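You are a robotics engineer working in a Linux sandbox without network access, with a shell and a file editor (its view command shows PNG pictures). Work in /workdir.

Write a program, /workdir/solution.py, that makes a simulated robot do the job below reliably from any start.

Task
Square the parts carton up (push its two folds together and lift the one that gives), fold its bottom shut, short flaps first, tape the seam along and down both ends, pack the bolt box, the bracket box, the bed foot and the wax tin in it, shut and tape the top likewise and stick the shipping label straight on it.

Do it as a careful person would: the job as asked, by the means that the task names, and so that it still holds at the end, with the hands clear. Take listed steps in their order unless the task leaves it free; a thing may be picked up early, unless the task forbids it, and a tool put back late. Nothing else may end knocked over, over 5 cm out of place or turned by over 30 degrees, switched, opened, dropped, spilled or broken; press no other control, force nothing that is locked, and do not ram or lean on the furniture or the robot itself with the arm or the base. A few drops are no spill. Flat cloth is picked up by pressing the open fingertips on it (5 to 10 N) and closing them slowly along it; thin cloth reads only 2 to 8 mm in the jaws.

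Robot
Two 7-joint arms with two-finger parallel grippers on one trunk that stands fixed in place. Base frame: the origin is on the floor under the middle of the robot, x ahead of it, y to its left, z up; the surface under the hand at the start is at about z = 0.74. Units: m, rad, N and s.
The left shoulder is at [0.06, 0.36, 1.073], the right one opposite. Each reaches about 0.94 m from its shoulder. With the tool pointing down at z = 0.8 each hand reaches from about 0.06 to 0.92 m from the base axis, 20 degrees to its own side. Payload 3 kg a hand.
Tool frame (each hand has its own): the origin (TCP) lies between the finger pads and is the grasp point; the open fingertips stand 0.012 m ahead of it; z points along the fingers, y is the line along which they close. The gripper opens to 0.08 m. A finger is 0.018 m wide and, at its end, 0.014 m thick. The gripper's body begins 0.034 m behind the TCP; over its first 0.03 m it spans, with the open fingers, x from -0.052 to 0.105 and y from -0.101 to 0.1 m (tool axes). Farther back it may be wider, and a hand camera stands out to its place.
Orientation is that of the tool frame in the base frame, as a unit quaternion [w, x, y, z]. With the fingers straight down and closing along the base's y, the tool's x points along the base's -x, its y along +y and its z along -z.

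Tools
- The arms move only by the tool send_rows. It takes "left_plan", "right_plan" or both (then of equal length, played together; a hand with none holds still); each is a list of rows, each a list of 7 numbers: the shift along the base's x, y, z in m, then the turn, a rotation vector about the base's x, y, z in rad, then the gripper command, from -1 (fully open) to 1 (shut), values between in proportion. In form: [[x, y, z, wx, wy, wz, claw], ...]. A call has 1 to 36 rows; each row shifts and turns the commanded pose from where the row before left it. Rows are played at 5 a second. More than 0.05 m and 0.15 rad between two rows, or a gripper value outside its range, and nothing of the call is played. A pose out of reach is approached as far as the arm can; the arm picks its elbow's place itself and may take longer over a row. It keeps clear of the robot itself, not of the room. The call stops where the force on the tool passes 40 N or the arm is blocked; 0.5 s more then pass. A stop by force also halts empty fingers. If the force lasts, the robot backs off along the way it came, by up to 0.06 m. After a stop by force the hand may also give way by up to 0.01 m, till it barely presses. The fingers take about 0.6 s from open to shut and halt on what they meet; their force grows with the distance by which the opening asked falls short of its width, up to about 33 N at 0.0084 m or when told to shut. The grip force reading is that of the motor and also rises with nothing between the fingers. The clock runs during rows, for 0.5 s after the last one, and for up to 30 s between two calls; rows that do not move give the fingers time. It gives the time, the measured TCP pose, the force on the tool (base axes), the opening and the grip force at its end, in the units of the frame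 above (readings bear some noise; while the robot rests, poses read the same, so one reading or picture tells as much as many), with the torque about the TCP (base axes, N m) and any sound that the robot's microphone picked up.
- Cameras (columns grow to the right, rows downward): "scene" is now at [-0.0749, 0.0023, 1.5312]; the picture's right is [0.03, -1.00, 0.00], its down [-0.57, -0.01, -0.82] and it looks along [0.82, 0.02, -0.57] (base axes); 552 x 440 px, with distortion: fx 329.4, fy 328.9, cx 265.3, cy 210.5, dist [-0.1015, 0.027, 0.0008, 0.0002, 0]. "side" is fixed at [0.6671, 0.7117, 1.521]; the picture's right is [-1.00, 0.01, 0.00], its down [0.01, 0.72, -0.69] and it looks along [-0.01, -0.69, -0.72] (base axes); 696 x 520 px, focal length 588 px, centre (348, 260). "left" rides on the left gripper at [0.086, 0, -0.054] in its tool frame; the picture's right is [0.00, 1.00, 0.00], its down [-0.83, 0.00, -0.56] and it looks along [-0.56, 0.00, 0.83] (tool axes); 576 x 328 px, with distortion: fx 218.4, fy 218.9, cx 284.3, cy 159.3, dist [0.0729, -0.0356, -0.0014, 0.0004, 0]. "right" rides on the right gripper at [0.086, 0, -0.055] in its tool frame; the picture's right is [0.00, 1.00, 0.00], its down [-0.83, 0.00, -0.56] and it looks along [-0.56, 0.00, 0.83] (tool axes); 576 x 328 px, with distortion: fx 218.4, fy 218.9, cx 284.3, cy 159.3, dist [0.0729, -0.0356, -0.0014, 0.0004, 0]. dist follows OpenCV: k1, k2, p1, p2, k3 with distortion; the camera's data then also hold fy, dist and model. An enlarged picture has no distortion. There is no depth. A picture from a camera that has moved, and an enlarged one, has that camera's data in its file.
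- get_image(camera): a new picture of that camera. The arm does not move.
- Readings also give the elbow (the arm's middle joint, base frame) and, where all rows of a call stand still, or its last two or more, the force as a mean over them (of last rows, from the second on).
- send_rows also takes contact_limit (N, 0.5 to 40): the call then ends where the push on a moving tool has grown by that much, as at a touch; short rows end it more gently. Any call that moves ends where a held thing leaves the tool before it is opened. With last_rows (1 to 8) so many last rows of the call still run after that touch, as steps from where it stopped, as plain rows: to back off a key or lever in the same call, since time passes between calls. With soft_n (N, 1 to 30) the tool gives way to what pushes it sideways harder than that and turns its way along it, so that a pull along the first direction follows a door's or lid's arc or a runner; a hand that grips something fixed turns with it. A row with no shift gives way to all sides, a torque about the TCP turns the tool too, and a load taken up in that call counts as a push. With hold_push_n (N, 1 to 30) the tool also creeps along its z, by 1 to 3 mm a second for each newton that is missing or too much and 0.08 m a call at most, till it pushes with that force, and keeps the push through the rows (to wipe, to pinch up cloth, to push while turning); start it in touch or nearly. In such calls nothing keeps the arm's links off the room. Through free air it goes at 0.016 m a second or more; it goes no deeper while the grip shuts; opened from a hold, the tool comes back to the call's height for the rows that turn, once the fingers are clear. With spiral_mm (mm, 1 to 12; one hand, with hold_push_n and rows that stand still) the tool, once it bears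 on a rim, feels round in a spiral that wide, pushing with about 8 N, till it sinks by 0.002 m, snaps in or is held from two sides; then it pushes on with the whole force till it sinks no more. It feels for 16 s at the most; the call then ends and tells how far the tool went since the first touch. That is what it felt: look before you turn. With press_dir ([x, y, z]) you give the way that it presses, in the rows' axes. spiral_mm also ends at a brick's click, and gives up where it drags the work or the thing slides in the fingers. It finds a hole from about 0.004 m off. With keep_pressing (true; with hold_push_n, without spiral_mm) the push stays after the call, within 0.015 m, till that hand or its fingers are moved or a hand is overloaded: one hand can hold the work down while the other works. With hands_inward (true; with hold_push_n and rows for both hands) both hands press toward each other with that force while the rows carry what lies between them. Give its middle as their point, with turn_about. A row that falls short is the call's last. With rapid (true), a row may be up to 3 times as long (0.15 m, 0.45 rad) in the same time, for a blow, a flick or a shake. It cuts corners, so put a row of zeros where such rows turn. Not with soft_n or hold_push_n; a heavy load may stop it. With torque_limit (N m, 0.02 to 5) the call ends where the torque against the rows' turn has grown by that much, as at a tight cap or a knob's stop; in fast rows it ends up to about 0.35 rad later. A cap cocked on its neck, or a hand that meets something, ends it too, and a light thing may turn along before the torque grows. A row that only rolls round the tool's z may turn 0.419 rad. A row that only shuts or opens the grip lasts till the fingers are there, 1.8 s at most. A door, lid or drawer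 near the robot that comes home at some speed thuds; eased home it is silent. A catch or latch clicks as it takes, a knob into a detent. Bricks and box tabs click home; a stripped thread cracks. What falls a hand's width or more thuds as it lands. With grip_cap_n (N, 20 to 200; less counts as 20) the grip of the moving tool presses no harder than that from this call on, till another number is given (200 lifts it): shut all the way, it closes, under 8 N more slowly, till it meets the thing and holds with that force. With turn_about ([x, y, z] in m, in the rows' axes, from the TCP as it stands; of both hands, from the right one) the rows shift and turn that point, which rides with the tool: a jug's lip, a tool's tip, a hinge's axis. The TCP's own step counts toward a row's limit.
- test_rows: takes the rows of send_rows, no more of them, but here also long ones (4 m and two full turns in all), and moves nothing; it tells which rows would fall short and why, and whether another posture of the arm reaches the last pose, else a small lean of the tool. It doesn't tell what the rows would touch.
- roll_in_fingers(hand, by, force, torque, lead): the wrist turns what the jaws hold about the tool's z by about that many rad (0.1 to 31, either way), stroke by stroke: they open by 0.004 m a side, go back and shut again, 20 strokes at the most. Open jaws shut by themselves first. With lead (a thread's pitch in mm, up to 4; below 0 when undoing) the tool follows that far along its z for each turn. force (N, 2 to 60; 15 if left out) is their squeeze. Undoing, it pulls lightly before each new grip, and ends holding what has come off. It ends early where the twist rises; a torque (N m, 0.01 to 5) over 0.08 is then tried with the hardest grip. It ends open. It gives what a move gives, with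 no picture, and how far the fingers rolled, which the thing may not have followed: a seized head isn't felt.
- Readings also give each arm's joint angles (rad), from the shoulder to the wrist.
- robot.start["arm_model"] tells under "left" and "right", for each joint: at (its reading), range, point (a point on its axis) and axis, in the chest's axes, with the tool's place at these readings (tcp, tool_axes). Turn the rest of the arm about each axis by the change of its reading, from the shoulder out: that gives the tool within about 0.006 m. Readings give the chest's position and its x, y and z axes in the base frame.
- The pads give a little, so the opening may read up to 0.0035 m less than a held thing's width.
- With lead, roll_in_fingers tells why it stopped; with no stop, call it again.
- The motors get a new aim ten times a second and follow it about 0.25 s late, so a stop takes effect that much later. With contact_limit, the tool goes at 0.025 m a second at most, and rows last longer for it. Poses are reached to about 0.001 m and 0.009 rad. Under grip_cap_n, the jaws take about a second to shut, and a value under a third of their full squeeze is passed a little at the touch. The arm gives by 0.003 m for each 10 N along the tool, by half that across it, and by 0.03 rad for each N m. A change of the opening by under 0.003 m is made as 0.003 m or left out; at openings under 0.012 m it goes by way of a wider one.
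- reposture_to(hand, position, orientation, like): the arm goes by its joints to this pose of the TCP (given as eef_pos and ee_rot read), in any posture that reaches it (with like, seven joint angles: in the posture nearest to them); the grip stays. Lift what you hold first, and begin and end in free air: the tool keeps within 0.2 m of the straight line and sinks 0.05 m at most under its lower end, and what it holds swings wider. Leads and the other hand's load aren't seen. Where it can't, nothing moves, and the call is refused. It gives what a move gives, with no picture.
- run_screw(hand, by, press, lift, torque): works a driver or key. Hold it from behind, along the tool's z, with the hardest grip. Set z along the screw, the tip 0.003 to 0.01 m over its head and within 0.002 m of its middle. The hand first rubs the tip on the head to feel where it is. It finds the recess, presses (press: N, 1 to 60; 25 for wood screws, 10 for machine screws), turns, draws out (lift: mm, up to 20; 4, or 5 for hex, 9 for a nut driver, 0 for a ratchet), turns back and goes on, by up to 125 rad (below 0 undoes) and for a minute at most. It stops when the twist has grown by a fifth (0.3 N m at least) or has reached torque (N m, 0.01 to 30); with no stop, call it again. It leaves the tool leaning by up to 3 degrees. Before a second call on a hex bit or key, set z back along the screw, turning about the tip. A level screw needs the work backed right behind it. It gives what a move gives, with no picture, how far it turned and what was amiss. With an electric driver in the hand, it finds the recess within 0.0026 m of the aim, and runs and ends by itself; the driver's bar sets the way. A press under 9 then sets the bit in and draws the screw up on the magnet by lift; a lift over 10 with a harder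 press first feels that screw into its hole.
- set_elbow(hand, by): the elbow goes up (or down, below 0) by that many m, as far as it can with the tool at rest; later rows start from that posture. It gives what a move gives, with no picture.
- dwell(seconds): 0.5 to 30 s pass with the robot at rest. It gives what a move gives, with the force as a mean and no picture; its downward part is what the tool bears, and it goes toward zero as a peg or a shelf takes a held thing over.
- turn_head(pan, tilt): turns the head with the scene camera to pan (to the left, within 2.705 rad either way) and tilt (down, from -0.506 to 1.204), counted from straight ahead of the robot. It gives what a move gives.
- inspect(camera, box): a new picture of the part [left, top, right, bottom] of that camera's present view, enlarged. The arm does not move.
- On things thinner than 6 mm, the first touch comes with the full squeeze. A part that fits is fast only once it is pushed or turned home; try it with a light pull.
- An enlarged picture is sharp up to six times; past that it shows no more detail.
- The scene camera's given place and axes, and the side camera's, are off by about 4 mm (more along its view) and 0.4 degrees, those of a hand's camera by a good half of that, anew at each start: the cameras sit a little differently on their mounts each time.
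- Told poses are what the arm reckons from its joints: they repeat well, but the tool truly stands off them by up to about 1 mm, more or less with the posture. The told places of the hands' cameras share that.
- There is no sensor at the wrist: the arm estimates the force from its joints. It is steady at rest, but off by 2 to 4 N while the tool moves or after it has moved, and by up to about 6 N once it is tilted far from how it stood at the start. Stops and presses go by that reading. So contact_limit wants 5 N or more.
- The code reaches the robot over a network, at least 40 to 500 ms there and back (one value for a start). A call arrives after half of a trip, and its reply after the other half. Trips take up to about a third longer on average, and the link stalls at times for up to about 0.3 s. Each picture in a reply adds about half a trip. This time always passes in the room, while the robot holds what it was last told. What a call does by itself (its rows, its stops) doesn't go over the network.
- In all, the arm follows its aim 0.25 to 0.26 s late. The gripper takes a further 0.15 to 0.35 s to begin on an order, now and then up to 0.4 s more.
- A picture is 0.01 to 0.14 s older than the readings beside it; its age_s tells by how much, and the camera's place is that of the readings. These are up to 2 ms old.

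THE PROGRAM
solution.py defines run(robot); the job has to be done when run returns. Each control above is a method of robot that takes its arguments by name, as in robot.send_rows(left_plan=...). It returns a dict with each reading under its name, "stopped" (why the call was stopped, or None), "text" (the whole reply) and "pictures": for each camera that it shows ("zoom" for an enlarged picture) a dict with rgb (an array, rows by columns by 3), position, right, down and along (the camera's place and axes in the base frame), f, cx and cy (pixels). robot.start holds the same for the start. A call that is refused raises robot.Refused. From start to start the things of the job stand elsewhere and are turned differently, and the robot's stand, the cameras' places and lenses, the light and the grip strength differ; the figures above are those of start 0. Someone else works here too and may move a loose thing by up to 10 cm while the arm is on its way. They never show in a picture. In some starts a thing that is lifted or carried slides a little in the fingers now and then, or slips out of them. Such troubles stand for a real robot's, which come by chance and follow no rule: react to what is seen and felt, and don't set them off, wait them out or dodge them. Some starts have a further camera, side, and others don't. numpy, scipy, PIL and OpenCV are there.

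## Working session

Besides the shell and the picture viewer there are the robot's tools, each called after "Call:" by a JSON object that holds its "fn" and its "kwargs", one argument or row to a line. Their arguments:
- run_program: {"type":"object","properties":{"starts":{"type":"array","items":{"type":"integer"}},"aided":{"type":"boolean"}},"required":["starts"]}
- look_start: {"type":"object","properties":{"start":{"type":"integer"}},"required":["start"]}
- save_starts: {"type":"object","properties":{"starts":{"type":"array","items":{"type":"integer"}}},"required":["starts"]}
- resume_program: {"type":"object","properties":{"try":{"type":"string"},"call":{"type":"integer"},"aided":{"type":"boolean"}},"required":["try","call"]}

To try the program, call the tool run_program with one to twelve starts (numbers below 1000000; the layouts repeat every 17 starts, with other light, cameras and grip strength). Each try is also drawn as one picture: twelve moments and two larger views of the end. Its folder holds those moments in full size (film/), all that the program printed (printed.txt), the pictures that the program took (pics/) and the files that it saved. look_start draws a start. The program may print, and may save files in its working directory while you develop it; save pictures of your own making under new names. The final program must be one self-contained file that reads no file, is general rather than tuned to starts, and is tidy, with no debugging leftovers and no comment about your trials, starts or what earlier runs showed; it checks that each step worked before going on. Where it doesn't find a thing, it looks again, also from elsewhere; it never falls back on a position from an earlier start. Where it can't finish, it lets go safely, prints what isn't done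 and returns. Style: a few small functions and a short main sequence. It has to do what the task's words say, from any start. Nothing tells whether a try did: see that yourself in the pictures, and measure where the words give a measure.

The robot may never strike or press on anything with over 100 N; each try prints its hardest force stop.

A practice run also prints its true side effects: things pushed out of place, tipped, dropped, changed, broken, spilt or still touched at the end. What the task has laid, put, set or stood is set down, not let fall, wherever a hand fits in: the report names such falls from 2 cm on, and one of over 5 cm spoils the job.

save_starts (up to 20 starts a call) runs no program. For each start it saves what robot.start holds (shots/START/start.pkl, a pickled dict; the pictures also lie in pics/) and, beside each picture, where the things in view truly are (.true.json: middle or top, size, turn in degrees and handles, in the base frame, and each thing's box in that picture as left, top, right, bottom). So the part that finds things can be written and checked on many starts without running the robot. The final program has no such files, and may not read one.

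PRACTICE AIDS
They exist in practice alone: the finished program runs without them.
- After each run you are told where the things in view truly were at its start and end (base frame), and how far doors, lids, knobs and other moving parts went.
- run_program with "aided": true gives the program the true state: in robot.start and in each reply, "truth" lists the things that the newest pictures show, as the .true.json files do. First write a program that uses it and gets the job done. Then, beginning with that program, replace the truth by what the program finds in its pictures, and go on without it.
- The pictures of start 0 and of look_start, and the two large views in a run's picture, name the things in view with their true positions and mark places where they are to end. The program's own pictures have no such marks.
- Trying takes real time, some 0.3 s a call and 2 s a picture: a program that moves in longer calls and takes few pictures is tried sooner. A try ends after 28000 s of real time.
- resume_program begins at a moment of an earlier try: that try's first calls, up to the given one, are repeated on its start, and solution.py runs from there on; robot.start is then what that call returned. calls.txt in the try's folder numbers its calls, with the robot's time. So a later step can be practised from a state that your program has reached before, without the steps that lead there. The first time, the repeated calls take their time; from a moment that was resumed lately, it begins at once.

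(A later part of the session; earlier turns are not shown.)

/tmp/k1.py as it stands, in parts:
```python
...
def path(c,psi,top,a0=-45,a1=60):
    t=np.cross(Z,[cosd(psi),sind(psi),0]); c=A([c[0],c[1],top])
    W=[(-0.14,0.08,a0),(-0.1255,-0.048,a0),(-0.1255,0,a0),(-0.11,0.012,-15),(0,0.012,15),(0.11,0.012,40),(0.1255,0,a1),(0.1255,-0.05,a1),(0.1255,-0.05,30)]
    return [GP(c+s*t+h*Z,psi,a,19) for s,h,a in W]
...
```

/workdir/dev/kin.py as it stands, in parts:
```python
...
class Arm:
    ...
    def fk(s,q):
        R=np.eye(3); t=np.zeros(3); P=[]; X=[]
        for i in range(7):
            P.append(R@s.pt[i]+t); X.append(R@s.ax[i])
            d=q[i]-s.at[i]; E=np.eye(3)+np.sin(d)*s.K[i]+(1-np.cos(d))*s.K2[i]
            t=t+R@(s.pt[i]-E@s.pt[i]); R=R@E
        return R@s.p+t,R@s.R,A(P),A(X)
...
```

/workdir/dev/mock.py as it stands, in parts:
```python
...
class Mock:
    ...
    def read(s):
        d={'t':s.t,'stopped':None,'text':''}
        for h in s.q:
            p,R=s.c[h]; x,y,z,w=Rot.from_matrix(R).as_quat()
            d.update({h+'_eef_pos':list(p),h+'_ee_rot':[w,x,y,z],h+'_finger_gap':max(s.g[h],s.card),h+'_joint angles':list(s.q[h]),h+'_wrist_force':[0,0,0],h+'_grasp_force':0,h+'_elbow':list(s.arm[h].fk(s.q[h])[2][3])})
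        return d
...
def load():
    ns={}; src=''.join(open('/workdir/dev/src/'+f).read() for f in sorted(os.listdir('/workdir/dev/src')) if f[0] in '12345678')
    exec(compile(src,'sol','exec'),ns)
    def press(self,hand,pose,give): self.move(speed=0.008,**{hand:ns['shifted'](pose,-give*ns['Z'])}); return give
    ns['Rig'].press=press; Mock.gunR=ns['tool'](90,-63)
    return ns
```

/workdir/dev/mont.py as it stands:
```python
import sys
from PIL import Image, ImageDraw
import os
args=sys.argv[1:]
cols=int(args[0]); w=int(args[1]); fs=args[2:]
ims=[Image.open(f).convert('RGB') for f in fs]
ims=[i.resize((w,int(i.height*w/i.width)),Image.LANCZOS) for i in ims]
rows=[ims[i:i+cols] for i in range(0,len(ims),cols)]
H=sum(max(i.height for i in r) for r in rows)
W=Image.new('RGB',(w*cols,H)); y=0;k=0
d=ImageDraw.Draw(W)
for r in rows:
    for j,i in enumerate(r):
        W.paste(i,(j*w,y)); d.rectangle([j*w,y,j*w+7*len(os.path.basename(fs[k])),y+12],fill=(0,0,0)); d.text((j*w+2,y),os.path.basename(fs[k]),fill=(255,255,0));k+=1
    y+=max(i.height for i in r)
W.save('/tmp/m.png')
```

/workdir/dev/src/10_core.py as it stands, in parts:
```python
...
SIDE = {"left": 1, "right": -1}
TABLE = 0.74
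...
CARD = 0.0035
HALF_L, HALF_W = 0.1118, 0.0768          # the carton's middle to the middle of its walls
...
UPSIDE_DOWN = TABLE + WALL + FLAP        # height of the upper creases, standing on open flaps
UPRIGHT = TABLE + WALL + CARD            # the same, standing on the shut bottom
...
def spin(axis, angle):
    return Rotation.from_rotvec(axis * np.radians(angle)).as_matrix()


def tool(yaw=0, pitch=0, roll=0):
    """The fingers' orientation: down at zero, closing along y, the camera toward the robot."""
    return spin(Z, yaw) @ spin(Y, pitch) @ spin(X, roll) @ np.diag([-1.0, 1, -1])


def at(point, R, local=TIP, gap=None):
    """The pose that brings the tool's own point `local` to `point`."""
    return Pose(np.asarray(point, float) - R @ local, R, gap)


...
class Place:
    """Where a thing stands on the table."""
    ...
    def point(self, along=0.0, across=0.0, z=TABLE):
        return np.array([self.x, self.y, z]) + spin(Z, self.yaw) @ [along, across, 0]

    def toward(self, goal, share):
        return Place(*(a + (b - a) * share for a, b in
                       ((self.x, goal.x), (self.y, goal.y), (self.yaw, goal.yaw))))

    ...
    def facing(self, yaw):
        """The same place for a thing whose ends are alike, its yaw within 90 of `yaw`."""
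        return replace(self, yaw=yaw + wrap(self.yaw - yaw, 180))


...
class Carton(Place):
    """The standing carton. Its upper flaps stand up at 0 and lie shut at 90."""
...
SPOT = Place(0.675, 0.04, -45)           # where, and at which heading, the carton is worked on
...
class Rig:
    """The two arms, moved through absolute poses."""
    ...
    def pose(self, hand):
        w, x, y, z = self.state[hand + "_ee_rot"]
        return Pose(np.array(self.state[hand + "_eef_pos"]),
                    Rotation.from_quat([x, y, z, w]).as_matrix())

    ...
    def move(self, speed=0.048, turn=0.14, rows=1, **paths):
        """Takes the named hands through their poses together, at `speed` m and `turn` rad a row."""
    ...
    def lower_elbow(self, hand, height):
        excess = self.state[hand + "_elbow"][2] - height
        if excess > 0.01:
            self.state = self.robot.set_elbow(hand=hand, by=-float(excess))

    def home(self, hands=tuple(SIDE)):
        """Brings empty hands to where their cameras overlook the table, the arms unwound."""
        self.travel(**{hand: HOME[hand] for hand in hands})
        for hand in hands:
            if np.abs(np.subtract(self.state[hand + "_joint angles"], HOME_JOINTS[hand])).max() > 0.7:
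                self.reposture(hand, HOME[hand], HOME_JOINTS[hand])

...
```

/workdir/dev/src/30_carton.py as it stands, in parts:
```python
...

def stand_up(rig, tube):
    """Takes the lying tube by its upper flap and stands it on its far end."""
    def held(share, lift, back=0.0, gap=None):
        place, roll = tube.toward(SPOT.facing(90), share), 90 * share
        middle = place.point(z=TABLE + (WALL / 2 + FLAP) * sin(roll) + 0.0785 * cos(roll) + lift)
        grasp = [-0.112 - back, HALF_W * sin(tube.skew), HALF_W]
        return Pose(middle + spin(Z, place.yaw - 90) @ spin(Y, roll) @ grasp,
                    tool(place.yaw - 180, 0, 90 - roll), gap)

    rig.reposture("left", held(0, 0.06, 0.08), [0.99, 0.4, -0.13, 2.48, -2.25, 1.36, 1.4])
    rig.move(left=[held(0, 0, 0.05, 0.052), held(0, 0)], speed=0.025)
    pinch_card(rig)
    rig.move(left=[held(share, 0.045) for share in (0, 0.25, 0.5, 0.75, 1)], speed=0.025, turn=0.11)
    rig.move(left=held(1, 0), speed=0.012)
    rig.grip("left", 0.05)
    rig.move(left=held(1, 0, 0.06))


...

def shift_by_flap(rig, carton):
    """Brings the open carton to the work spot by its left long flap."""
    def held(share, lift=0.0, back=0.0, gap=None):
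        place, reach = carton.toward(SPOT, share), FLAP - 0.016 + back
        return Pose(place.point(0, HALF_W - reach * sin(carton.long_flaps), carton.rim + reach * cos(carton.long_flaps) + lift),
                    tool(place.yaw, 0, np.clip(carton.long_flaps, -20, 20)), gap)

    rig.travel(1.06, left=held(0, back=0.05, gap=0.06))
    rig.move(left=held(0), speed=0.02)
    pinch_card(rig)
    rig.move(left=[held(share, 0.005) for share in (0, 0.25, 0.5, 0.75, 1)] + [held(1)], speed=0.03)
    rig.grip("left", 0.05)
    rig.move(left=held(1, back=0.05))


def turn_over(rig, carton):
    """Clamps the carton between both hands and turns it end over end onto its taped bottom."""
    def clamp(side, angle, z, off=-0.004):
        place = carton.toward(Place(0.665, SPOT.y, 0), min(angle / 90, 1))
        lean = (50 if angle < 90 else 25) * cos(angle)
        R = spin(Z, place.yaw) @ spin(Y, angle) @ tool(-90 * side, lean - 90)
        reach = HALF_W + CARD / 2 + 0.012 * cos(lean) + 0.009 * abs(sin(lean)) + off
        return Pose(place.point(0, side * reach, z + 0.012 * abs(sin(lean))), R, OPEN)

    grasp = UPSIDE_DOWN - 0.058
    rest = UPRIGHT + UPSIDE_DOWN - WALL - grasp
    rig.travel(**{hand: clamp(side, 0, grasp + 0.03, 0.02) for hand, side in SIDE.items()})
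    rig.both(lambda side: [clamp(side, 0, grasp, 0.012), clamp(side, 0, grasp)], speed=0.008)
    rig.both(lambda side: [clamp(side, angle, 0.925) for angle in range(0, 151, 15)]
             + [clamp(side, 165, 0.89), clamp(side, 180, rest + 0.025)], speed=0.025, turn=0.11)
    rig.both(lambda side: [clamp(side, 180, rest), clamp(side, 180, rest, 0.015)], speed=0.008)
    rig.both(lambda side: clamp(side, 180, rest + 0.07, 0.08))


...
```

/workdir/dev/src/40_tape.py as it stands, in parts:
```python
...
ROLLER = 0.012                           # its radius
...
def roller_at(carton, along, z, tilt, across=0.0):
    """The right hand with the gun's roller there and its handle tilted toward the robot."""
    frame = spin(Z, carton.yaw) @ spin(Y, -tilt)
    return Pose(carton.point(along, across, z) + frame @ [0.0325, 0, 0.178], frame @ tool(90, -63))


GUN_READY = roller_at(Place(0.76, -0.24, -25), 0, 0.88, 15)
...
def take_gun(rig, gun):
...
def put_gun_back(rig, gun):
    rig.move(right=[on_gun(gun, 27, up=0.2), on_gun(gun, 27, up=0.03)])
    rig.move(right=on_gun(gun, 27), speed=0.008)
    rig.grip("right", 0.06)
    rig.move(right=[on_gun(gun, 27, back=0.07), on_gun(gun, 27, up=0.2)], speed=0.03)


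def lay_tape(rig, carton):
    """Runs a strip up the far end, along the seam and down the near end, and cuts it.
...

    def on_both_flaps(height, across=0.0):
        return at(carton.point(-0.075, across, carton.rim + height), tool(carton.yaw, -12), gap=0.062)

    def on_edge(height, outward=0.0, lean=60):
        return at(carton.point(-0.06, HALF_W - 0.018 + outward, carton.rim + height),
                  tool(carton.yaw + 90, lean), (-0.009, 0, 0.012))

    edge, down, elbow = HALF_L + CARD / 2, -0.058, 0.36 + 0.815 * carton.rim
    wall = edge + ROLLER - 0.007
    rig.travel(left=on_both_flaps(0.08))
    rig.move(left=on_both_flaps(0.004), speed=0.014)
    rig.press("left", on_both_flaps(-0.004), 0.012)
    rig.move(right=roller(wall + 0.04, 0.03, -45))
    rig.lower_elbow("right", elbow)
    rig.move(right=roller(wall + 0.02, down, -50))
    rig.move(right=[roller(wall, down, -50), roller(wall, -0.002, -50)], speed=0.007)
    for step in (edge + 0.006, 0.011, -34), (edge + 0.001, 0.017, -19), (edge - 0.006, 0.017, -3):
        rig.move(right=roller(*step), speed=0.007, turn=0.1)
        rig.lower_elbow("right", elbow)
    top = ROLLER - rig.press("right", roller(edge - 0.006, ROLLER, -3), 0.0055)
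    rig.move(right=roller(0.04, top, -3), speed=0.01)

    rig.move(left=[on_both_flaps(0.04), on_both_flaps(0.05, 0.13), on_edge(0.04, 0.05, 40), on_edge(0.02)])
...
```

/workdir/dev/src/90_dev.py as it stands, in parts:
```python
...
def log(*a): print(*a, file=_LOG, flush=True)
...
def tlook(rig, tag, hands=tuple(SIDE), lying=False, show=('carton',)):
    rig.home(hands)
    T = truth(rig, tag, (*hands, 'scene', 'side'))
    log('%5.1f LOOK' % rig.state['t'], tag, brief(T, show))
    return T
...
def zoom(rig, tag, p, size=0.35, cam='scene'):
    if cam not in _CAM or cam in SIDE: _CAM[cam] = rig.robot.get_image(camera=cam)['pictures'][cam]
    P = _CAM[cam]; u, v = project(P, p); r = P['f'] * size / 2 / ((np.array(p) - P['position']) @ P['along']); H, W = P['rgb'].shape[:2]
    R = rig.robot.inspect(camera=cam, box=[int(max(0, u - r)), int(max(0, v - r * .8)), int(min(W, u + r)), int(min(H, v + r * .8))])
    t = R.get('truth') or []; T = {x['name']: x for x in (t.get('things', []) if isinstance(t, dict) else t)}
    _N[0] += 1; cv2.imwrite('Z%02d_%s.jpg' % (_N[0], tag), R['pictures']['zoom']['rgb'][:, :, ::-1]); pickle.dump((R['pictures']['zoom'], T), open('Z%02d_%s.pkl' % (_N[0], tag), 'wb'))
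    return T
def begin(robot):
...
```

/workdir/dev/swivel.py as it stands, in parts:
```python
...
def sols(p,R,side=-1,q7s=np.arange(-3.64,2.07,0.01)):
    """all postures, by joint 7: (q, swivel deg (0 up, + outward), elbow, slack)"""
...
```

```bash
cd /workdir/dev; python3 - <<'E'
import re
p='src/40_tape.py'; s=open(p).read()
s=s.replace("""tool(carton.yaw + 90, lean), (-0.009, 0, 0.012))""","""tool(carton.yaw + 105, lean), (-0.009, 0, 0.012), gap=0.05)""")
s=s.replace("0.36 + 0.815 * carton.rim","carton.rim + 0.2")
s=s.replace("""    rig.lower_elbow("right", elbow)
    rig.move(right=GUN_READY)""","""    rig.lower_elbow("right", 1.17)
    rig.move(right=GUN_READY)""")
open(p,'w').write(s)
p='src/30_carton.py'; s=open(p).read()
s=s.replace("def stand_up(rig, tube):","def stand_up(rig, tube, spot):").replace("tube.toward(SPOT.facing(90), share)","tube.toward(spot.facing(90), share)")
s=s.replace("def shift_by_flap(rig, carton):","def shift_by_flap(rig, carton, spot):").replace("carton.toward(SPOT, share)","carton.toward(spot, share)")
s=s.replace("def turn_over(rig, carton):","def turn_over(rig, carton, spot):").replace("Place(0.665, SPOT.y, 0)","Place(0.665, spot.y, 0)")
open(p,'w').write(s)
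E
sed -n 58,70p /workdir/runs/033_start14/calls.txt | cut -c1-150
cat > /tmp/w/m3.py <<'E'
import sys; sys.path.insert(0,'/workdir/dev')
import mock; globals().update(mock.load())
np.set_printoptions(precision=2,suppress=True,linewidth=200)
for rim,th,gy in ((UPSIDE_DOWN,-48,-0.271),(UPSIDE_DOWN,-42,-0.371),(UPSIDE_DOWN,-48,-0.171),(UPRIGHT,-48,-0.171),(UPRIGHT,-42,-0.371)):
    m=mock.Mock(); rig=Rig(m); c=Carton(SPOT.x,max(0.04,gy+0.245),th,rim); print(rim,th,gy)
    m.boxes=[('carton',c.point(z=(rim+TABLE)/2),spin(Z,th),np.array([.1135,.0785,(rim-TABLE)/2]))]; m.margin=0.008
    gun=Place(0.764,gy,10); m.card=0.022
    take_gun(rig,gun); m.gun=True; lay_tape(rig,c); print(m.q['right']); put_gun_back(rig,gun); m.gun=False; print(m.q['right'],m.q['left']); rig.home()
E
python3 /tmp/w/m3.py
```

```text
58 111.5 s send_rows
59 115.3 s send_rows
60 118.2 s dwell
61 118.5 s get_image
62 120.6 s send_rows
63 125.4 s send_rows
64 125.8 s get_image
65 126.3 s get_image
66 126.9 s get_image
67 127.4 s get_image
68 132.4 s reposture_to
69 134.2 s send_rows
70 135.9 s send_rows
0.9179999999999999 -48 -0.271
  repost right 0.000
[-1.14  1.67  1.64  1.92 -1.27  0.59 -0.7 ]
[-1.12  1.34  1.55  1.94 -1.67  1.1  -2.42] [-0.52  1.14  1.04  1.19  0.09  1.53  1.27]
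  repost left 0.000
  repost right 0.000
0.9179999999999999 -42 -0.371
  repost right 0.000
[-1.14  1.66  1.63  1.92 -1.26  0.58 -0.71]
[-1.29  1.4   1.58  1.94 -1.65  1.1  -2.6 ] [-0.62  1.03  1.02  1.41  0.18  1.36  1.27]
  repost left 0.000
  repost right 0.000
0.9179999999999999 -48 -0.171
  repost right 0.000
  lay_tape:482 right err 0.000 slack 0.05 j2 jump 0.26 [-1.1  1.7  1.6  1.9 -1.3  0.6 -0.7]
[-1.14  1.68  1.64  1.92 -1.28  0.6  -0.7 ]
[-0.91  1.28  1.52  1.88 -1.67  1.11 -2.27] [-0.57  1.14  1.04  1.2   0.08  1.57  1.25]
  repost left 0.000
  repost right 0.000
0.8444999999999999 -48 -0.171
  repost right 0.000
  lay_tape:462 right err 0.000 slack 0.03 j2 jump 0.17 [-0.6  1.7  1.4  1.3 -0.3  0.4 -0.5]
  lay_tape:463 right err 0.000 slack 0.03 j2 jump 0.03 [-0.6  1.6  1.4  1.4 -0.3  0.3 -0.4]
  lay_tape:467 right err 0.000 slack 0.04 j2 jump 0.01 [-0.7  1.7  1.6  1.7 -2.1  0.6  0.5]
  lay_tape:468 right err 0.000 slack 0.04 j2 jump 0.03 [-0.6  1.7  1.6  1.7 -2.2  0.6  0.7]
  lay_tape:473 right err 0.000 slack 0.05 j2 jump 0.03 [-0.5  1.7  1.6  1.9 -2.4  0.8  1. ]
  lay_tape:474 right err 0.000 slack 0.03 j5 jump 0.03 [ 0.2  1.4  1.1  1.7 -2.8  1.5  0.8]
  lay_tape:476 right err 0.000 slack 0.05 j5 jump 0.05 [-0.2  1.5  1.4  1.9 -2.7  1.1  1. ]
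[-1.14  1.64  1.62  1.92 -1.24  0.57 -0.71]
[-0.91  1.26  1.5   1.88 -1.65  1.09 -2.26] [-0.55  1.22  0.98  1.2   0.04  1.51  1.18]
  repost left 0.000
  repost right 0.000
0.8444999999999999 -42 -0.371
  repost right 0.000
  lay_tape:462 right err 0.000 slack 0.03 j2 jump 0.14 [-0.5  1.7  1.4  1.  -0.2  0.7 -0.6]
  lay_tape:463 right err 0.000 slack 0.03 j2 jump 0.05 [-0.5  1.6  1.4  1.2 -0.2  0.6 -0.5]
  lay_tape:467 right err 0.000 slack 0.04 j2 jump 0.01 [-0.7  1.7  1.6  1.6 -1.8  0.5  0.2]
  lay_tape:468 right err 0.000 slack 0.05 j2 jump 0.04 [-0.7  1.7  1.6  1.7 -2.   0.5  0.4]
  lay_tape:474 right err 0.000 slack 0.03 j5 jump 0.03 [ 0.1  1.2  1.1  2.  -2.8  1.5  0.9]
  lay_tape:476 right err 0.000 slack 0.04 j5 jump 0.05 [-0.4  1.3  1.4  2.  -2.7  0.9  1.1]
[-1.14  1.53  1.57  1.94 -1.11  0.48 -0.77]
[-1.29  1.32  1.53  1.94 -1.58  1.03 -2.6 ] [-0.58  1.13  0.96  1.41  0.14  1.29  1.2 ]
  repost left 0.000
  repost right 0.000
```

```bash
cd /workdir/dev; cat > t4.py <<'E'
def main(robot):
    rig = begin(robot)
    carton = Carton(0.676, 0.044, -48, UPSIDE_DOWN); gun = Place(0.764, -0.271, 10)
    take_gun(rig, gun)
    lay_tape(rig, carton)
    put_gun_back(rig, gun)
    T = tlook(rig, 'taped', show=('carton', 'gun', 'tape'))
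    zoom(rig, 'a', carton.point(0, 0, 0.88), 0.35, 'side'); zoom(rig, 'b', carton.point(0, 0, 0.88), 0.35, 'scene')
E
./mk t4.py
```

```text
(no output)
```

Call:
{"fn": "resume_program", "kwargs": {
  "try": "033_start14",
  "call": 67,
  "aided": true
}}

```text
start 14: the program ran to its end; ended at 191 s after 27 calls; force stops 0; side effects: pk carton back bottom is still touched; pk gun is still touched; picture: runs/039_start14/film.png
truly, at the start (base frame, m): parts carton middle [0.715, 0.095, 0.742], turned -90.0 degrees; bolt box middle [0.91, 0.174, 0.756], turned -165.0 degrees; parts carton inside top [0.67, 0.095, 0.818], turned -90.0 degrees; bracket box middle [0.879, -0.418, 0.757], turned 89.0 degrees; bed foot middle [0.792, 0.47, 0.758], turned 39.0 degrees; wax tin middle [0.799, -0.483, 0.752], turned 31.0 degrees; shipping label middle [0.856, 0.33, 0.815], turned -90.0 degrees; parts carton right bottom flap middle [0.63, -0.09, 0.744], turned to -0.0 degrees (shut 90.0, open 0.0); parts carton back bottom flap middle [0.626, -0.055, 0.751], turned to 0.0 degrees (shut 90.0, open 0.0); parts carton right wall middle [0.715, -0.09, 0.744], turned to 2.0 degrees (shut 90.0, open 0.0); parts carton back wall middle [0.715, -0.055, 0.751], turned to 178.0 degrees (shut 90.0, open 0.0); parts carton left bottom flap middle [0.63, 0.13, 0.748], turned to 0.0 degrees (shut 90.0, open 0.0); red tape gun middle [0.764, -0.271, 0.769], turned 10.0 degrees; parts carton front bottom flap middle [0.626, 0.095, 0.742], turned to 0.0 degrees (shut 90.0, open 0.0); parts carton left wall middle [0.715, 0.13, 0.748], turned to 2.0 degrees (shut 90.0, open 0.0); parts carton back top flap middle [0.804, -0.055, 0.751], turned to 0.0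 degrees (shut 90.0, open 0.0)
truly, at the end (base frame, m): parts carton middle [0.618, -0.003, 0.866], turned -48.0 degrees; bolt box middle [0.91, 0.174, 0.756], turned -165.0 degrees; parts carton inside top [0.675, 0.048, 0.911], turned -48.0 degrees; bracket box middle [0.879, -0.418, 0.757], turned 89.0 degrees; bed foot middle [0.792, 0.47, 0.758], turned 39.0 degrees; wax tin middle [0.799, -0.483, 0.752], turned 31.0 degrees; shipping label middle [0.856, 0.33, 0.815], turned -90.0 degrees; red tape gun middle [0.636, 0.089, 1.066], turned 141.0 degrees; parts carton back bottom flap middle [0.708, 0.069, 0.917], turned to 90.5 degrees (shut 90.0, open 0.0); parts carton left bottom flap middle [0.627, 0.1, 0.912], turned to 91.9 degrees (shut 90.0, open 0.0); parts carton back wall middle [0.737, 0.095, 0.866], turned to 92.6 degrees (shut 90.0, open 0.0); parts carton left wall middle [0.603, 0.129, 0.866], turned to 87.4 degrees (shut 90.0, open 0.0); parts carton front bottom flap middle [0.647, 0.023, 0.917], turned to 90.4 degrees (shut 90.0, open 0.0); parts carton right bottom flap middle [0.728, -0.008, 0.909], turned to 96.9 degrees (shut 90.0, open 0.0); parts carton back top flap middle [0.736, 0.094, 0.778], turned to 2.3 degrees (shut 90.0, open 0.0); parts carton left top flap middle [0.603, 0.129, 0.781], turned to 0.0 degrees (shut 90.0, open 0.0)
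truly, parts that move: parts carton right bottom flap turns from 90 (shut) to 0 (open) degrees: -0 at the start, -0 to 166.8 on the way, 96.9 at the end; parts carton back bottom flap turns from 90 (shut) to 0 (open) degrees: 0 at the start, -2.3 to 90.5 on the way, 90.5 at the end; parts carton right wall turns from 90 (shut) to 0 (open) degrees: 2 at the start, 2 to 87.9 on the way, 87.4 at the end; parts carton back wall turns from 90 (shut) to 0 (open) degrees: 178 at the start, 92.1 to 178 on the way, 92.6 at the end; parts carton left bottom flap turns from 90 (shut) to 0 (open) degrees: 0 at the start, 0 to 157.9 on the way, 91.9 at the end; parts carton front bottom flap turns from 90 (shut) to 0 (open) degrees: 0 at the start, -1.5 to 90.4 on the way, 90.4 at the end; parts carton left wall turns from 90 (shut) to 0 (open) degrees: 2 at the start, 2 to 87.9 on the way, 87.4 at the end; parts carton back top flap turns from 90 (shut) to 0 (open) degrees: 0 at the start, 0 to 2.3 on the way, 2.3 at the end
```

```bash
cd /workdir/dev; ./lg; python3 mont.py 2 1400 $(ls -d /workdir/runs/*/|tail -1)Z*.jpg
```

```text
07:57:56
 repost right [0.4 -0.1 -0.2 2.1 -0. 1.1 0.3] 5.1s
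138.3 take_gun/gr r F0,-1,1 e-0,-0,0 g22.1
149.8 lay_tape l F2,0,8 e1,-1,5 g61.0
151.2 lay_tape/pr l F-4,3,31 e2,0,18 g60.2
152.3 lay_tape/pr l F0,1,20 e2,-0,12 g60.2
173.2 lay_tape/pr r F2,-2,7 e-0,1,6 g22.1
175.5 lay_tape r F3,-3,9 e-1,0,6 g22.1
185.0 lay_tape/pr l F-5,-2,26 e2,-0,12 g49.6
188.5 lay_tape r F0,0,2 e-2,2,3 g22.1
 SNAG lay_tape 474 a hand fell short of its aim
190.8 lay_tape right hand out of reach, approached as far as the arm can: row 1 (row 1: the arm would meet the othe
EXC Snag('a hand fell short of its aim') [('main', 598), ('lay_tape', 474), ('_logged', 494), ('move', 163)]Traceback (most recent call last):
  File "/workdir/dev/mont.py", line 6, in <module>
    ims=[Image.open(f).convert('RGB') for f in fs]
         ~~~~~~~~~~^^^
    fp = builtins.open(filename, "rb")
FileNotFoundError: [Errno 2] No such file or directory: '/workdir/runs/039_start14/Z*.jpg'
```

```bash
cd /workdir/dev; ./lg 600 | tail -3; ls /workdir/runs/039_start14/film; tail -12 /workdir/runs/039_start14/calls.txt
```

```text
 SNAG lay_tape 474 a hand fell short of its aim
190.8 lay_tape right hand out of reach, approached as far as the arm can: row 1 (row 1: the arm would meet the othe
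EXC Snag('a hand fell short of its aim') [('main', 598), ('lay_tape', 474), ('_logged', 494), ('move', 163)]
00_58s.png
01_70s.png
02_79s.png
03_92s.png
04_105s.png
05_111s.png
06_125s.png
07_132s.png
08_148s.png
09_166s.png
10_176s.png
11_191s.png
83 166.3 s send_rows
84 167.9 s set_elbow
85 170.6 s send_rows
86 171.9 s set_elbow
87 173.2 s send_rows
88 175.5 s send_rows
89 181.0 s send_rows
90 183.3 s set_elbow
91 185.0 s send_rows
92 188.5 s send_rows
93 189.7 s send_rows
94 190.8 s send_rows
```

View /workdir/runs/039_start14/film.png

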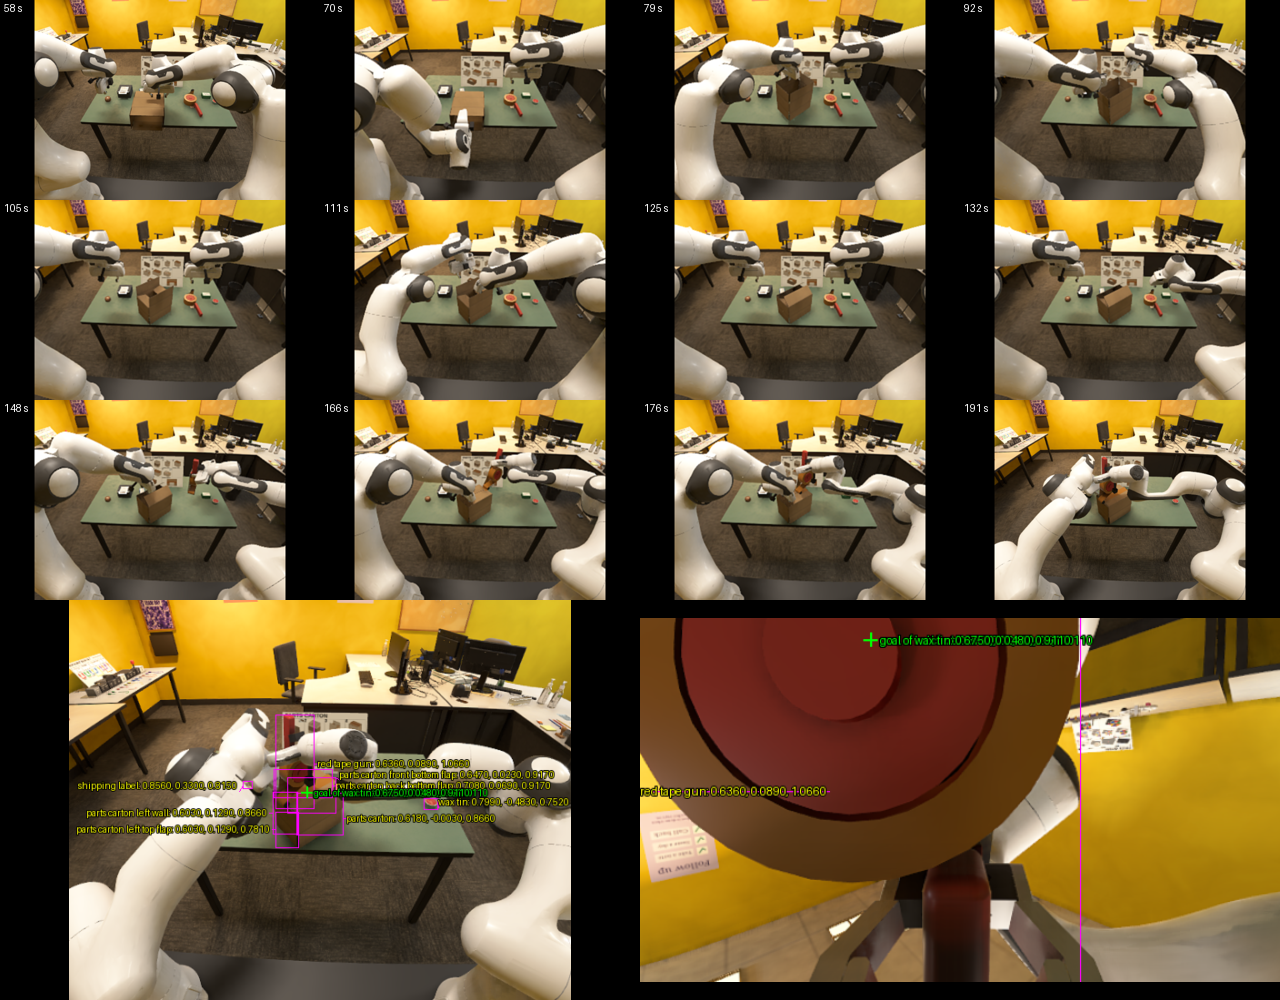

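```bash
cd /workdir/dev; cat > t5.py <<'E'
def main(robot):
    rig = begin(robot)
    for h in SIDE: log(h, rig.state[h + '_joint angles'], rig.state[h + '_elbow'], rig.pose(h).p)
    carton = Carton(0.676, 0.044, -48, UPSIDE_DOWN)
    zoom(rig, 'a', carton.point(0, 0, 1.0), 0.8, 'side'); zoom(rig, 'b', carton.point(0, 0, 1.0), 0.8, 'scene')
    edge = HALF_L + CARD / 2
    for w in ((-edge - 0.012, ROLLER, -3), (-edge - 0.02, ROLLER, 15), (-edge - 0.02, 0, 70)):
        goal = roller_at(carton, w[0], carton.rim + w[1], w[2]); last = rig.pose('right')
        r = robot.test_rows(right_plan=[[*(goal.p - last.p).tolist(), *Rotation.from_matrix(goal.R @ last.R.T).as_rotvec().tolist(), 1]])
        log(w, r['text'][:400])
E
./mk t5.py
```

```text
(no output)
```

Call:
{"fn": "resume_program", "kwargs": {
  "try": "039_start14",
  "call": 92,
  "aided": true
}}

```text
start 14: the program ran to its end; ended at 192 s after 7 calls; force stops 0; side effects: pk carton back bottom is still touched; pk gun is still touched; picture: runs/040_start14/film.png
truly, at the start (base frame, m): parts carton middle [0.715, 0.095, 0.742], turned -90.0 degrees; bolt box middle [0.91, 0.174, 0.756], turned -165.0 degrees; parts carton inside top [0.67, 0.095, 0.818], turned -90.0 degrees; bracket box middle [0.879, -0.418, 0.757], turned 89.0 degrees; bed foot middle [0.792, 0.47, 0.758], turned 39.0 degrees; wax tin middle [0.799, -0.483, 0.752], turned 31.0 degrees; shipping label middle [0.856, 0.33, 0.815], turned -90.0 degrees; parts carton right bottom flap middle [0.63, -0.09, 0.744], turned to -0.0 degrees (shut 90.0, open 0.0); parts carton back bottom flap middle [0.626, -0.055, 0.751], turned to 0.0 degrees (shut 90.0, open 0.0); parts carton right wall middle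 [0.715, -0.09, 0.744], turned to 2.0 degrees (shut 90.0, open 0.0); parts carton back wall middle [0.715, -0.055, 0.751], turned to 178.0 degrees (shut 90.0, open 0.0); parts carton left bottom flap middle [0.63, 0.13, 0.748], turned to 0.0 degrees (shut 90.0, open 0.0); red tape gun middle [0.764, -0.271, 0.769], turned 10.0 degrees; parts carton front bottom flap middle [0.626, 0.095, 0.742], turned to 0.0 degrees (shut 90.0, open 0.0); parts carton left wall middle [0.715, 0.13, 0.748], turned to 2.0 degrees (shut 90.0, open 0.0); parts carton back top flap middle [0.804, -0.055, 0.751], turned to 0.0 degrees (shut 90.0, open 0.0)
truly, at the end (base frame, m): parts carton middle [0.618, -0.004, 0.866], turned -48.0 degrees; bolt box middle [0.91, 0.174, 0.756], turned -165.0 degrees; parts carton inside top [0.675, 0.048, 0.911], turned -48.0 degrees; bracket box middle [0.879, -0.418, 0.757], turned 89.0 degrees; bed foot middle [0.792, 0.47, 0.758], turned 39.0 degrees; wax tin middle [0.799, -0.483, 0.752], turned 31.0 degrees; shipping label middle [0.856, 0.33, 0.815], turned -90.0 degrees; red tape gun middle [0.638, 0.085, 1.064], turned 140.0 degrees; parts carton back bottom flap middle [0.708, 0.069, 0.917], turned to 90.5 degrees (shut 90.0, open 0.0); parts carton left bottom flap middle [0.626, 0.099, 0.912], turned to 91.9 degrees (shut 90.0, open 0.0); parts carton back wall middle [0.736, 0.094, 0.866], turned to 92.6 degrees (shut 90.0, open 0.0); parts carton left wall middle [0.602, 0.128, 0.866], turned to 87.4 degrees (shut 90.0, open 0.0); parts carton front bottom flap middle [0.646, 0.022, 0.917], turned to 90.4 degrees (shut 90.0, open 0.0); parts carton right bottom flap middle [0.728, -0.009, 0.909], turned to 96.9 degrees (shut 90.0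, open 0.0); parts carton back top flap middle [0.735, 0.093, 0.778], turned to 1.7 degrees (shut 90.0, open 0.0); parts carton left top flap middle [0.602, 0.128, 0.781], turned to 0.0 degrees (shut 90.0, open 0.0)
truly, parts that move: parts carton right bottom flap turns from 90 (shut) to 0 (open) degrees: -0 at the start, -0 to 96.9 on the way, 96.9 at the end; parts carton back bottom flap turns from 90 (shut) to 0 (open) degrees: 0 at the start, 0 to 90.5 on the way, 90.5 at the end; parts carton right wall turns from 90 (shut) to 0 (open) degrees: 2 at the start, 2 to 87.4 on the way, 87.4 at the end; parts carton back wall turns from 90 (shut) to 0 (open) degrees: 178 at the start, 92.5 to 178 on the way, 92.6 at the end; parts carton left bottom flap turns from 90 (shut) to 0 (open) degrees: 0 at the start, 0 to 91.9 on the way, 91.9 at the end; parts carton front bottom flap turns from 90 (shut) to 0 (open) degrees: 0 at the start, 0 to 90.4 on the way, 90.4 at the end; parts carton left wall turns from 90 (shut) to 0 (open) degrees: 2 at the start, 2 to 87.4 on the way, 87.4 at the end; parts carton back top flap turns from 90 (shut) to 0 (open) degrees: 0 at the start, 0 to 1.7 on the way, 1.7 at the end
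```

```bash
cd /workdir/dev; ./lg 500; python3 mont.py 2 1400 $(ls -d /workdir/runs/*/|tail -1)Z*.jpg
```

```text
08:01:45
left [0.691, 1.122, -1.019, 1.281, 1.597, 2.091, 0.71] [0.339, 0.2209, 1.1711] [0.684 0.133 0.931]
right [-0.564, 1.323, 1.6, 1.894, -2.173, 0.677, 1.075] [0.3619, -0.4541, 1.1531] [0.628 0.097 1.103]
(-0.12555, 0.012, -3) right hand would fall short: row 1 (row 1: the arm would meet the other arm; short by 0.006 m and 0.0 rad; no clear posture reaches the last pose from here; it does with the tool turned by [-0.052, 0.192, 0.175] rad about the base axes)
(-0.13355, 0.012, 15) right hand would fall short: row 1 (row 1: the arm would meet the other arm; short by 0.069 m and 0.297 rad; no clear posture reaches the last pose from here)
(-0.13355, 0, 70) right hand would fall short: row 1 (row 1: the arm would meet the other arm; short by 0.168 m and 0.908 rad; no clear posture reaches the last pose from here; it does with the tool turned by [0.122, -0.489, -0.157] rad about the base axes)
```

View /tmp/m.png

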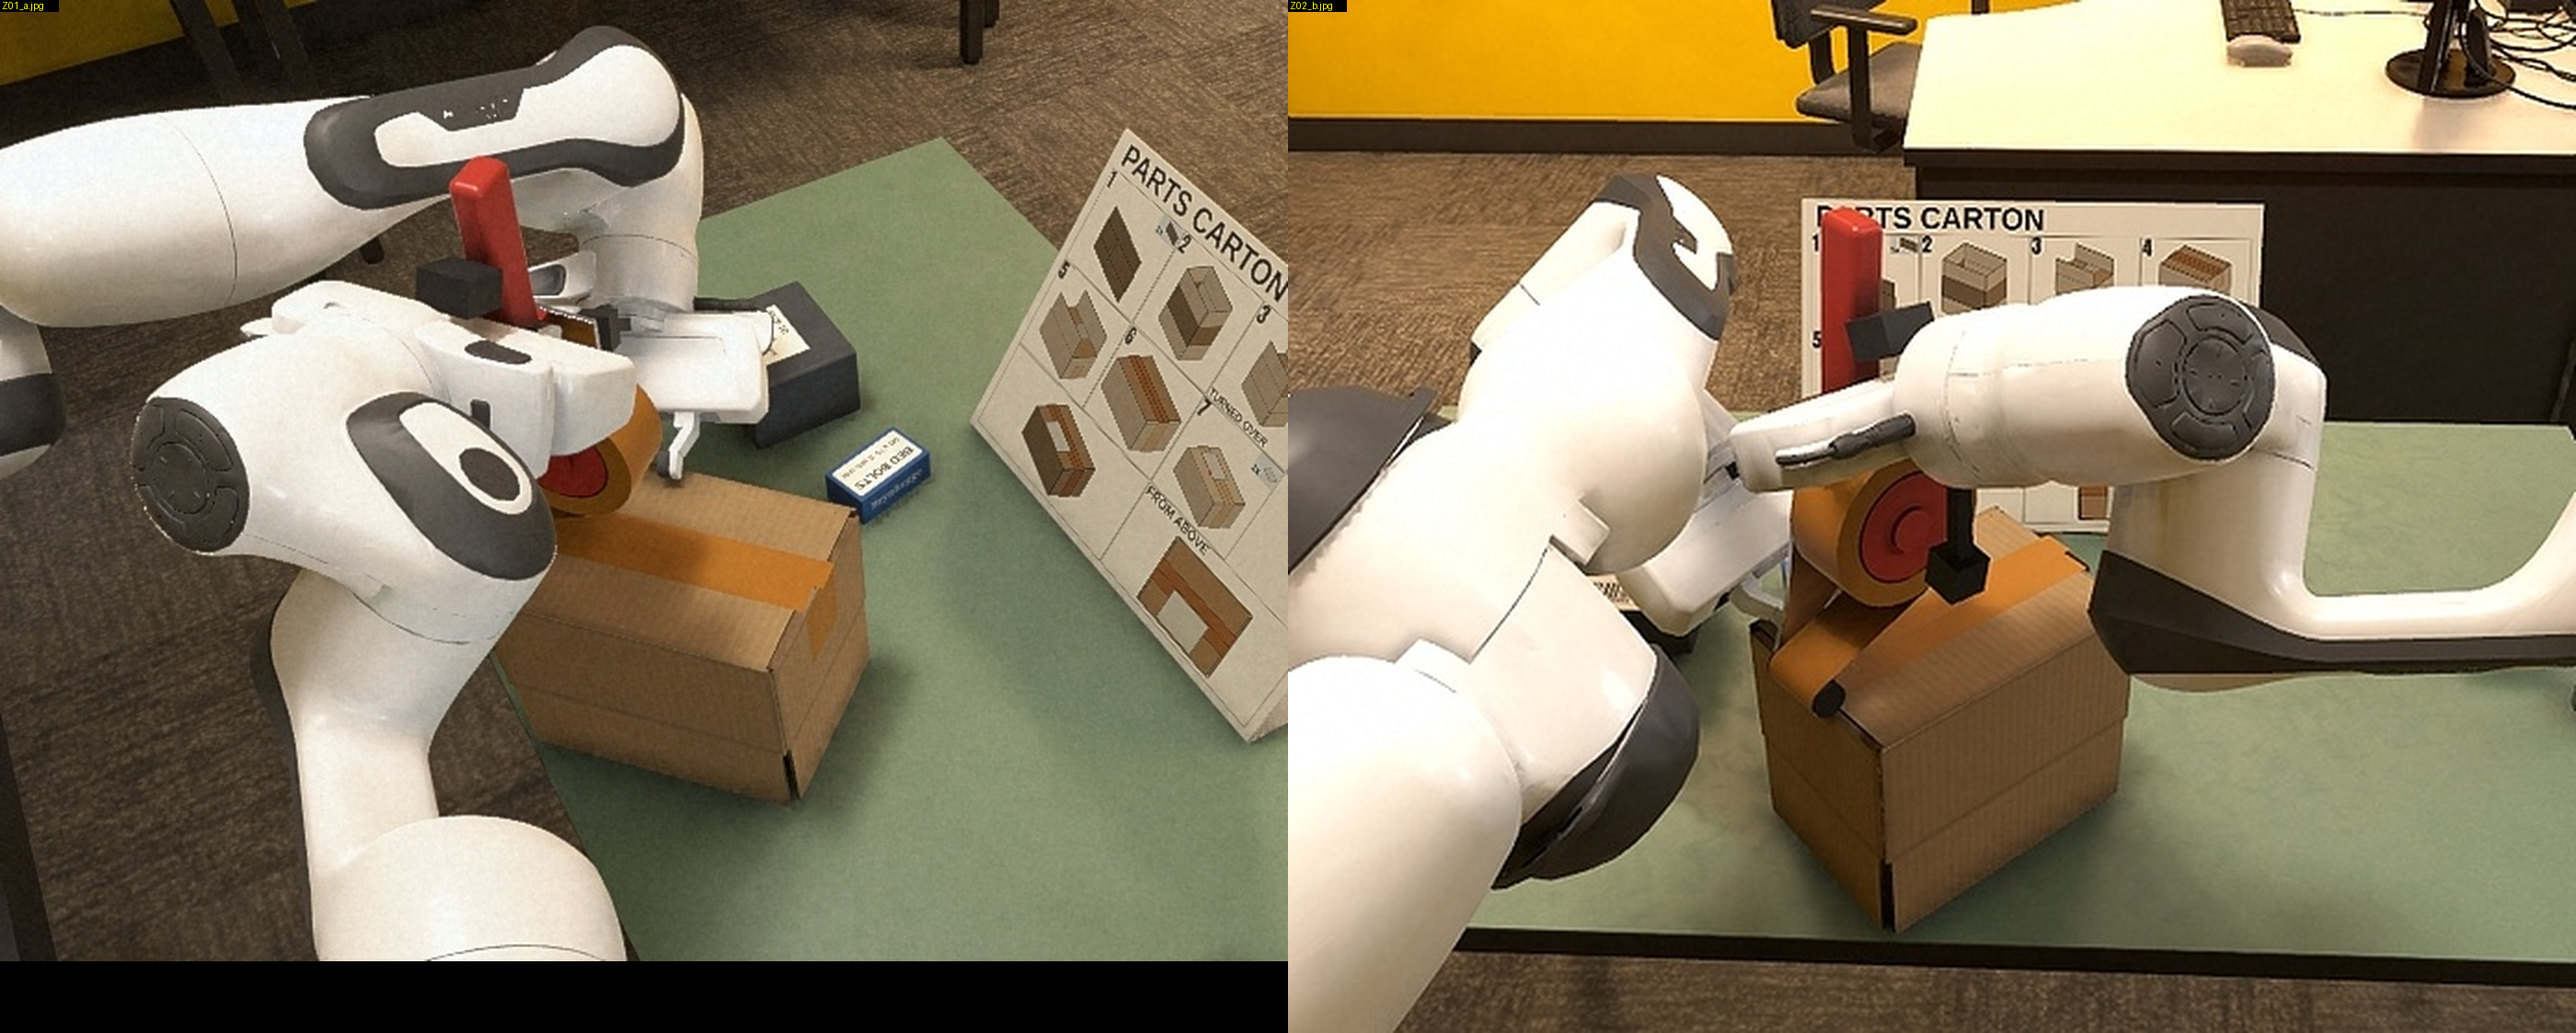

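```bash
cd /workdir/dev; cat > /tmp/w/m4.py <<'E'
import sys; sys.path.insert(0,'/workdir/dev')
import mock,swivel,links; globals().update(mock.load())
np.set_printoptions(precision=2,suppress=True,linewidth=200)
arm=mock.kin.load(0)['left']
for rim in (UPSIDE_DOWN,UPRIGHT):
    c=Carton(0.675,0.05,-46,rim)
    a=at(c.point(-0.075,0,rim+0.15),tool(c.yaw,-12)); b=at(c.point(-0.06,HALF_W-0.018,rim),tool(c.yaw+105,60),(-0.009,0,0.012))
    for P in (a,b):
        S=[s for s in swivel.sols(P.p,P.R,1) if s[3]>0.05 and s[0][5]>0]
        for sw in (0,30,45,60,75):
            s=min(S,key=lambda s:abs(s[1]-sw)); q=s[0]*[-1,1,-1,1,-1,1,-1]
            print(round(s[1]),s[0],s[2],'%.2f'%s[3], np.linalg.norm(arm.fk(q)[0]-P.p).round(3),np.linalg.norm(arm.fk(s[0])[0]-P.p).round(3))
        print()
E
python3 /tmp/w/m4.py
```

```text
0 [-0.37  0.1  -0.04  1.97 -0.1   0.88  0.45] [0.17 0.32 1.38] 1.06 0.0 0.508
30 [ 0.88  0.5  -1.44  1.95  0.53  0.97  0.04] [0.22 0.43 1.35] 1.09 0.0 0.508
45 [ 0.9   0.73 -1.56  1.93  0.78  1.09 -0.11] [0.26 0.47 1.31] 1.00 0.0 0.508
60 [ 0.88  0.95 -1.66  1.9   1.    1.25 -0.22] [0.28 0.5  1.26] 0.77 0.0 0.508
74 [ 0.84  1.16 -1.76  1.88  1.18  1.41 -0.29] [0.31 0.52 1.21] 0.57 0.0 0.508

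0 [-0.09  0.78  0.    1.4  -0.9   1.59 -0.83] [0.34 0.33 1.24] 0.95 0.0 0.442
30 [ 0.39  0.91 -0.69  1.44 -0.44  1.38 -1.04] [0.35 0.42 1.22] 0.82 0.0 0.442
45 [ 0.56  1.05 -0.96  1.46 -0.19  1.33 -1.18] [0.35 0.46 1.19] 0.68 0.0 0.442
59 [ 0.67  1.22 -1.16  1.46  0.05  1.32 -1.32] [0.35 0.49 1.15] 0.51 0.0 0.442
75 [ 0.73  1.42 -1.35  1.45  0.32  1.35 -1.47] [0.35 0.51 1.1 ] 0.31 0.0 0.442

0 [-0.43  0.18  0.02  2.06 -0.13  0.7   0.48] [0.19 0.3  1.37] 0.97 0.0 0.508
30 [ 0.76  0.53 -1.26  2.03  0.6   0.81 -0.  ] [0.25 0.43 1.33] 1.00 0.0 0.508
45 [ 0.84  0.77 -1.42  2.    0.88  0.96 -0.16] [0.27 0.47 1.29] 0.96 0.0 0.508
61 [ 0.86  1.02 -1.55  1.98  1.12  1.14 -0.27] [0.3  0.51 1.24] 0.71 0.0 0.508
76 [ 0.85  1.25 -1.66  1.96  1.31  1.33 -0.33] [0.32 0.53 1.18] 0.48 0.0 0.508

0 [-0.1   0.91  0.    1.37 -0.9   1.53 -0.76] [0.36 0.33 1.2 ] 0.82 0.0 0.442
30 [ 0.34  1.02 -0.63  1.41 -0.43  1.33 -0.97] [0.36 0.42 1.18] 0.71 0.0 0.442
45 [ 0.51  1.15 -0.88  1.42 -0.16  1.27 -1.11] [0.36 0.46 1.15] 0.57 0.0 0.442
60 [ 0.62  1.31 -1.08  1.42  0.09  1.27 -1.25] [0.36 0.48 1.12] 0.42 0.0 0.442
75 [ 0.7   1.51 -1.28  1.41  0.37  1.31 -1.4 ] [0.35 0.5  1.07] 0.22 0.0 0.442
```

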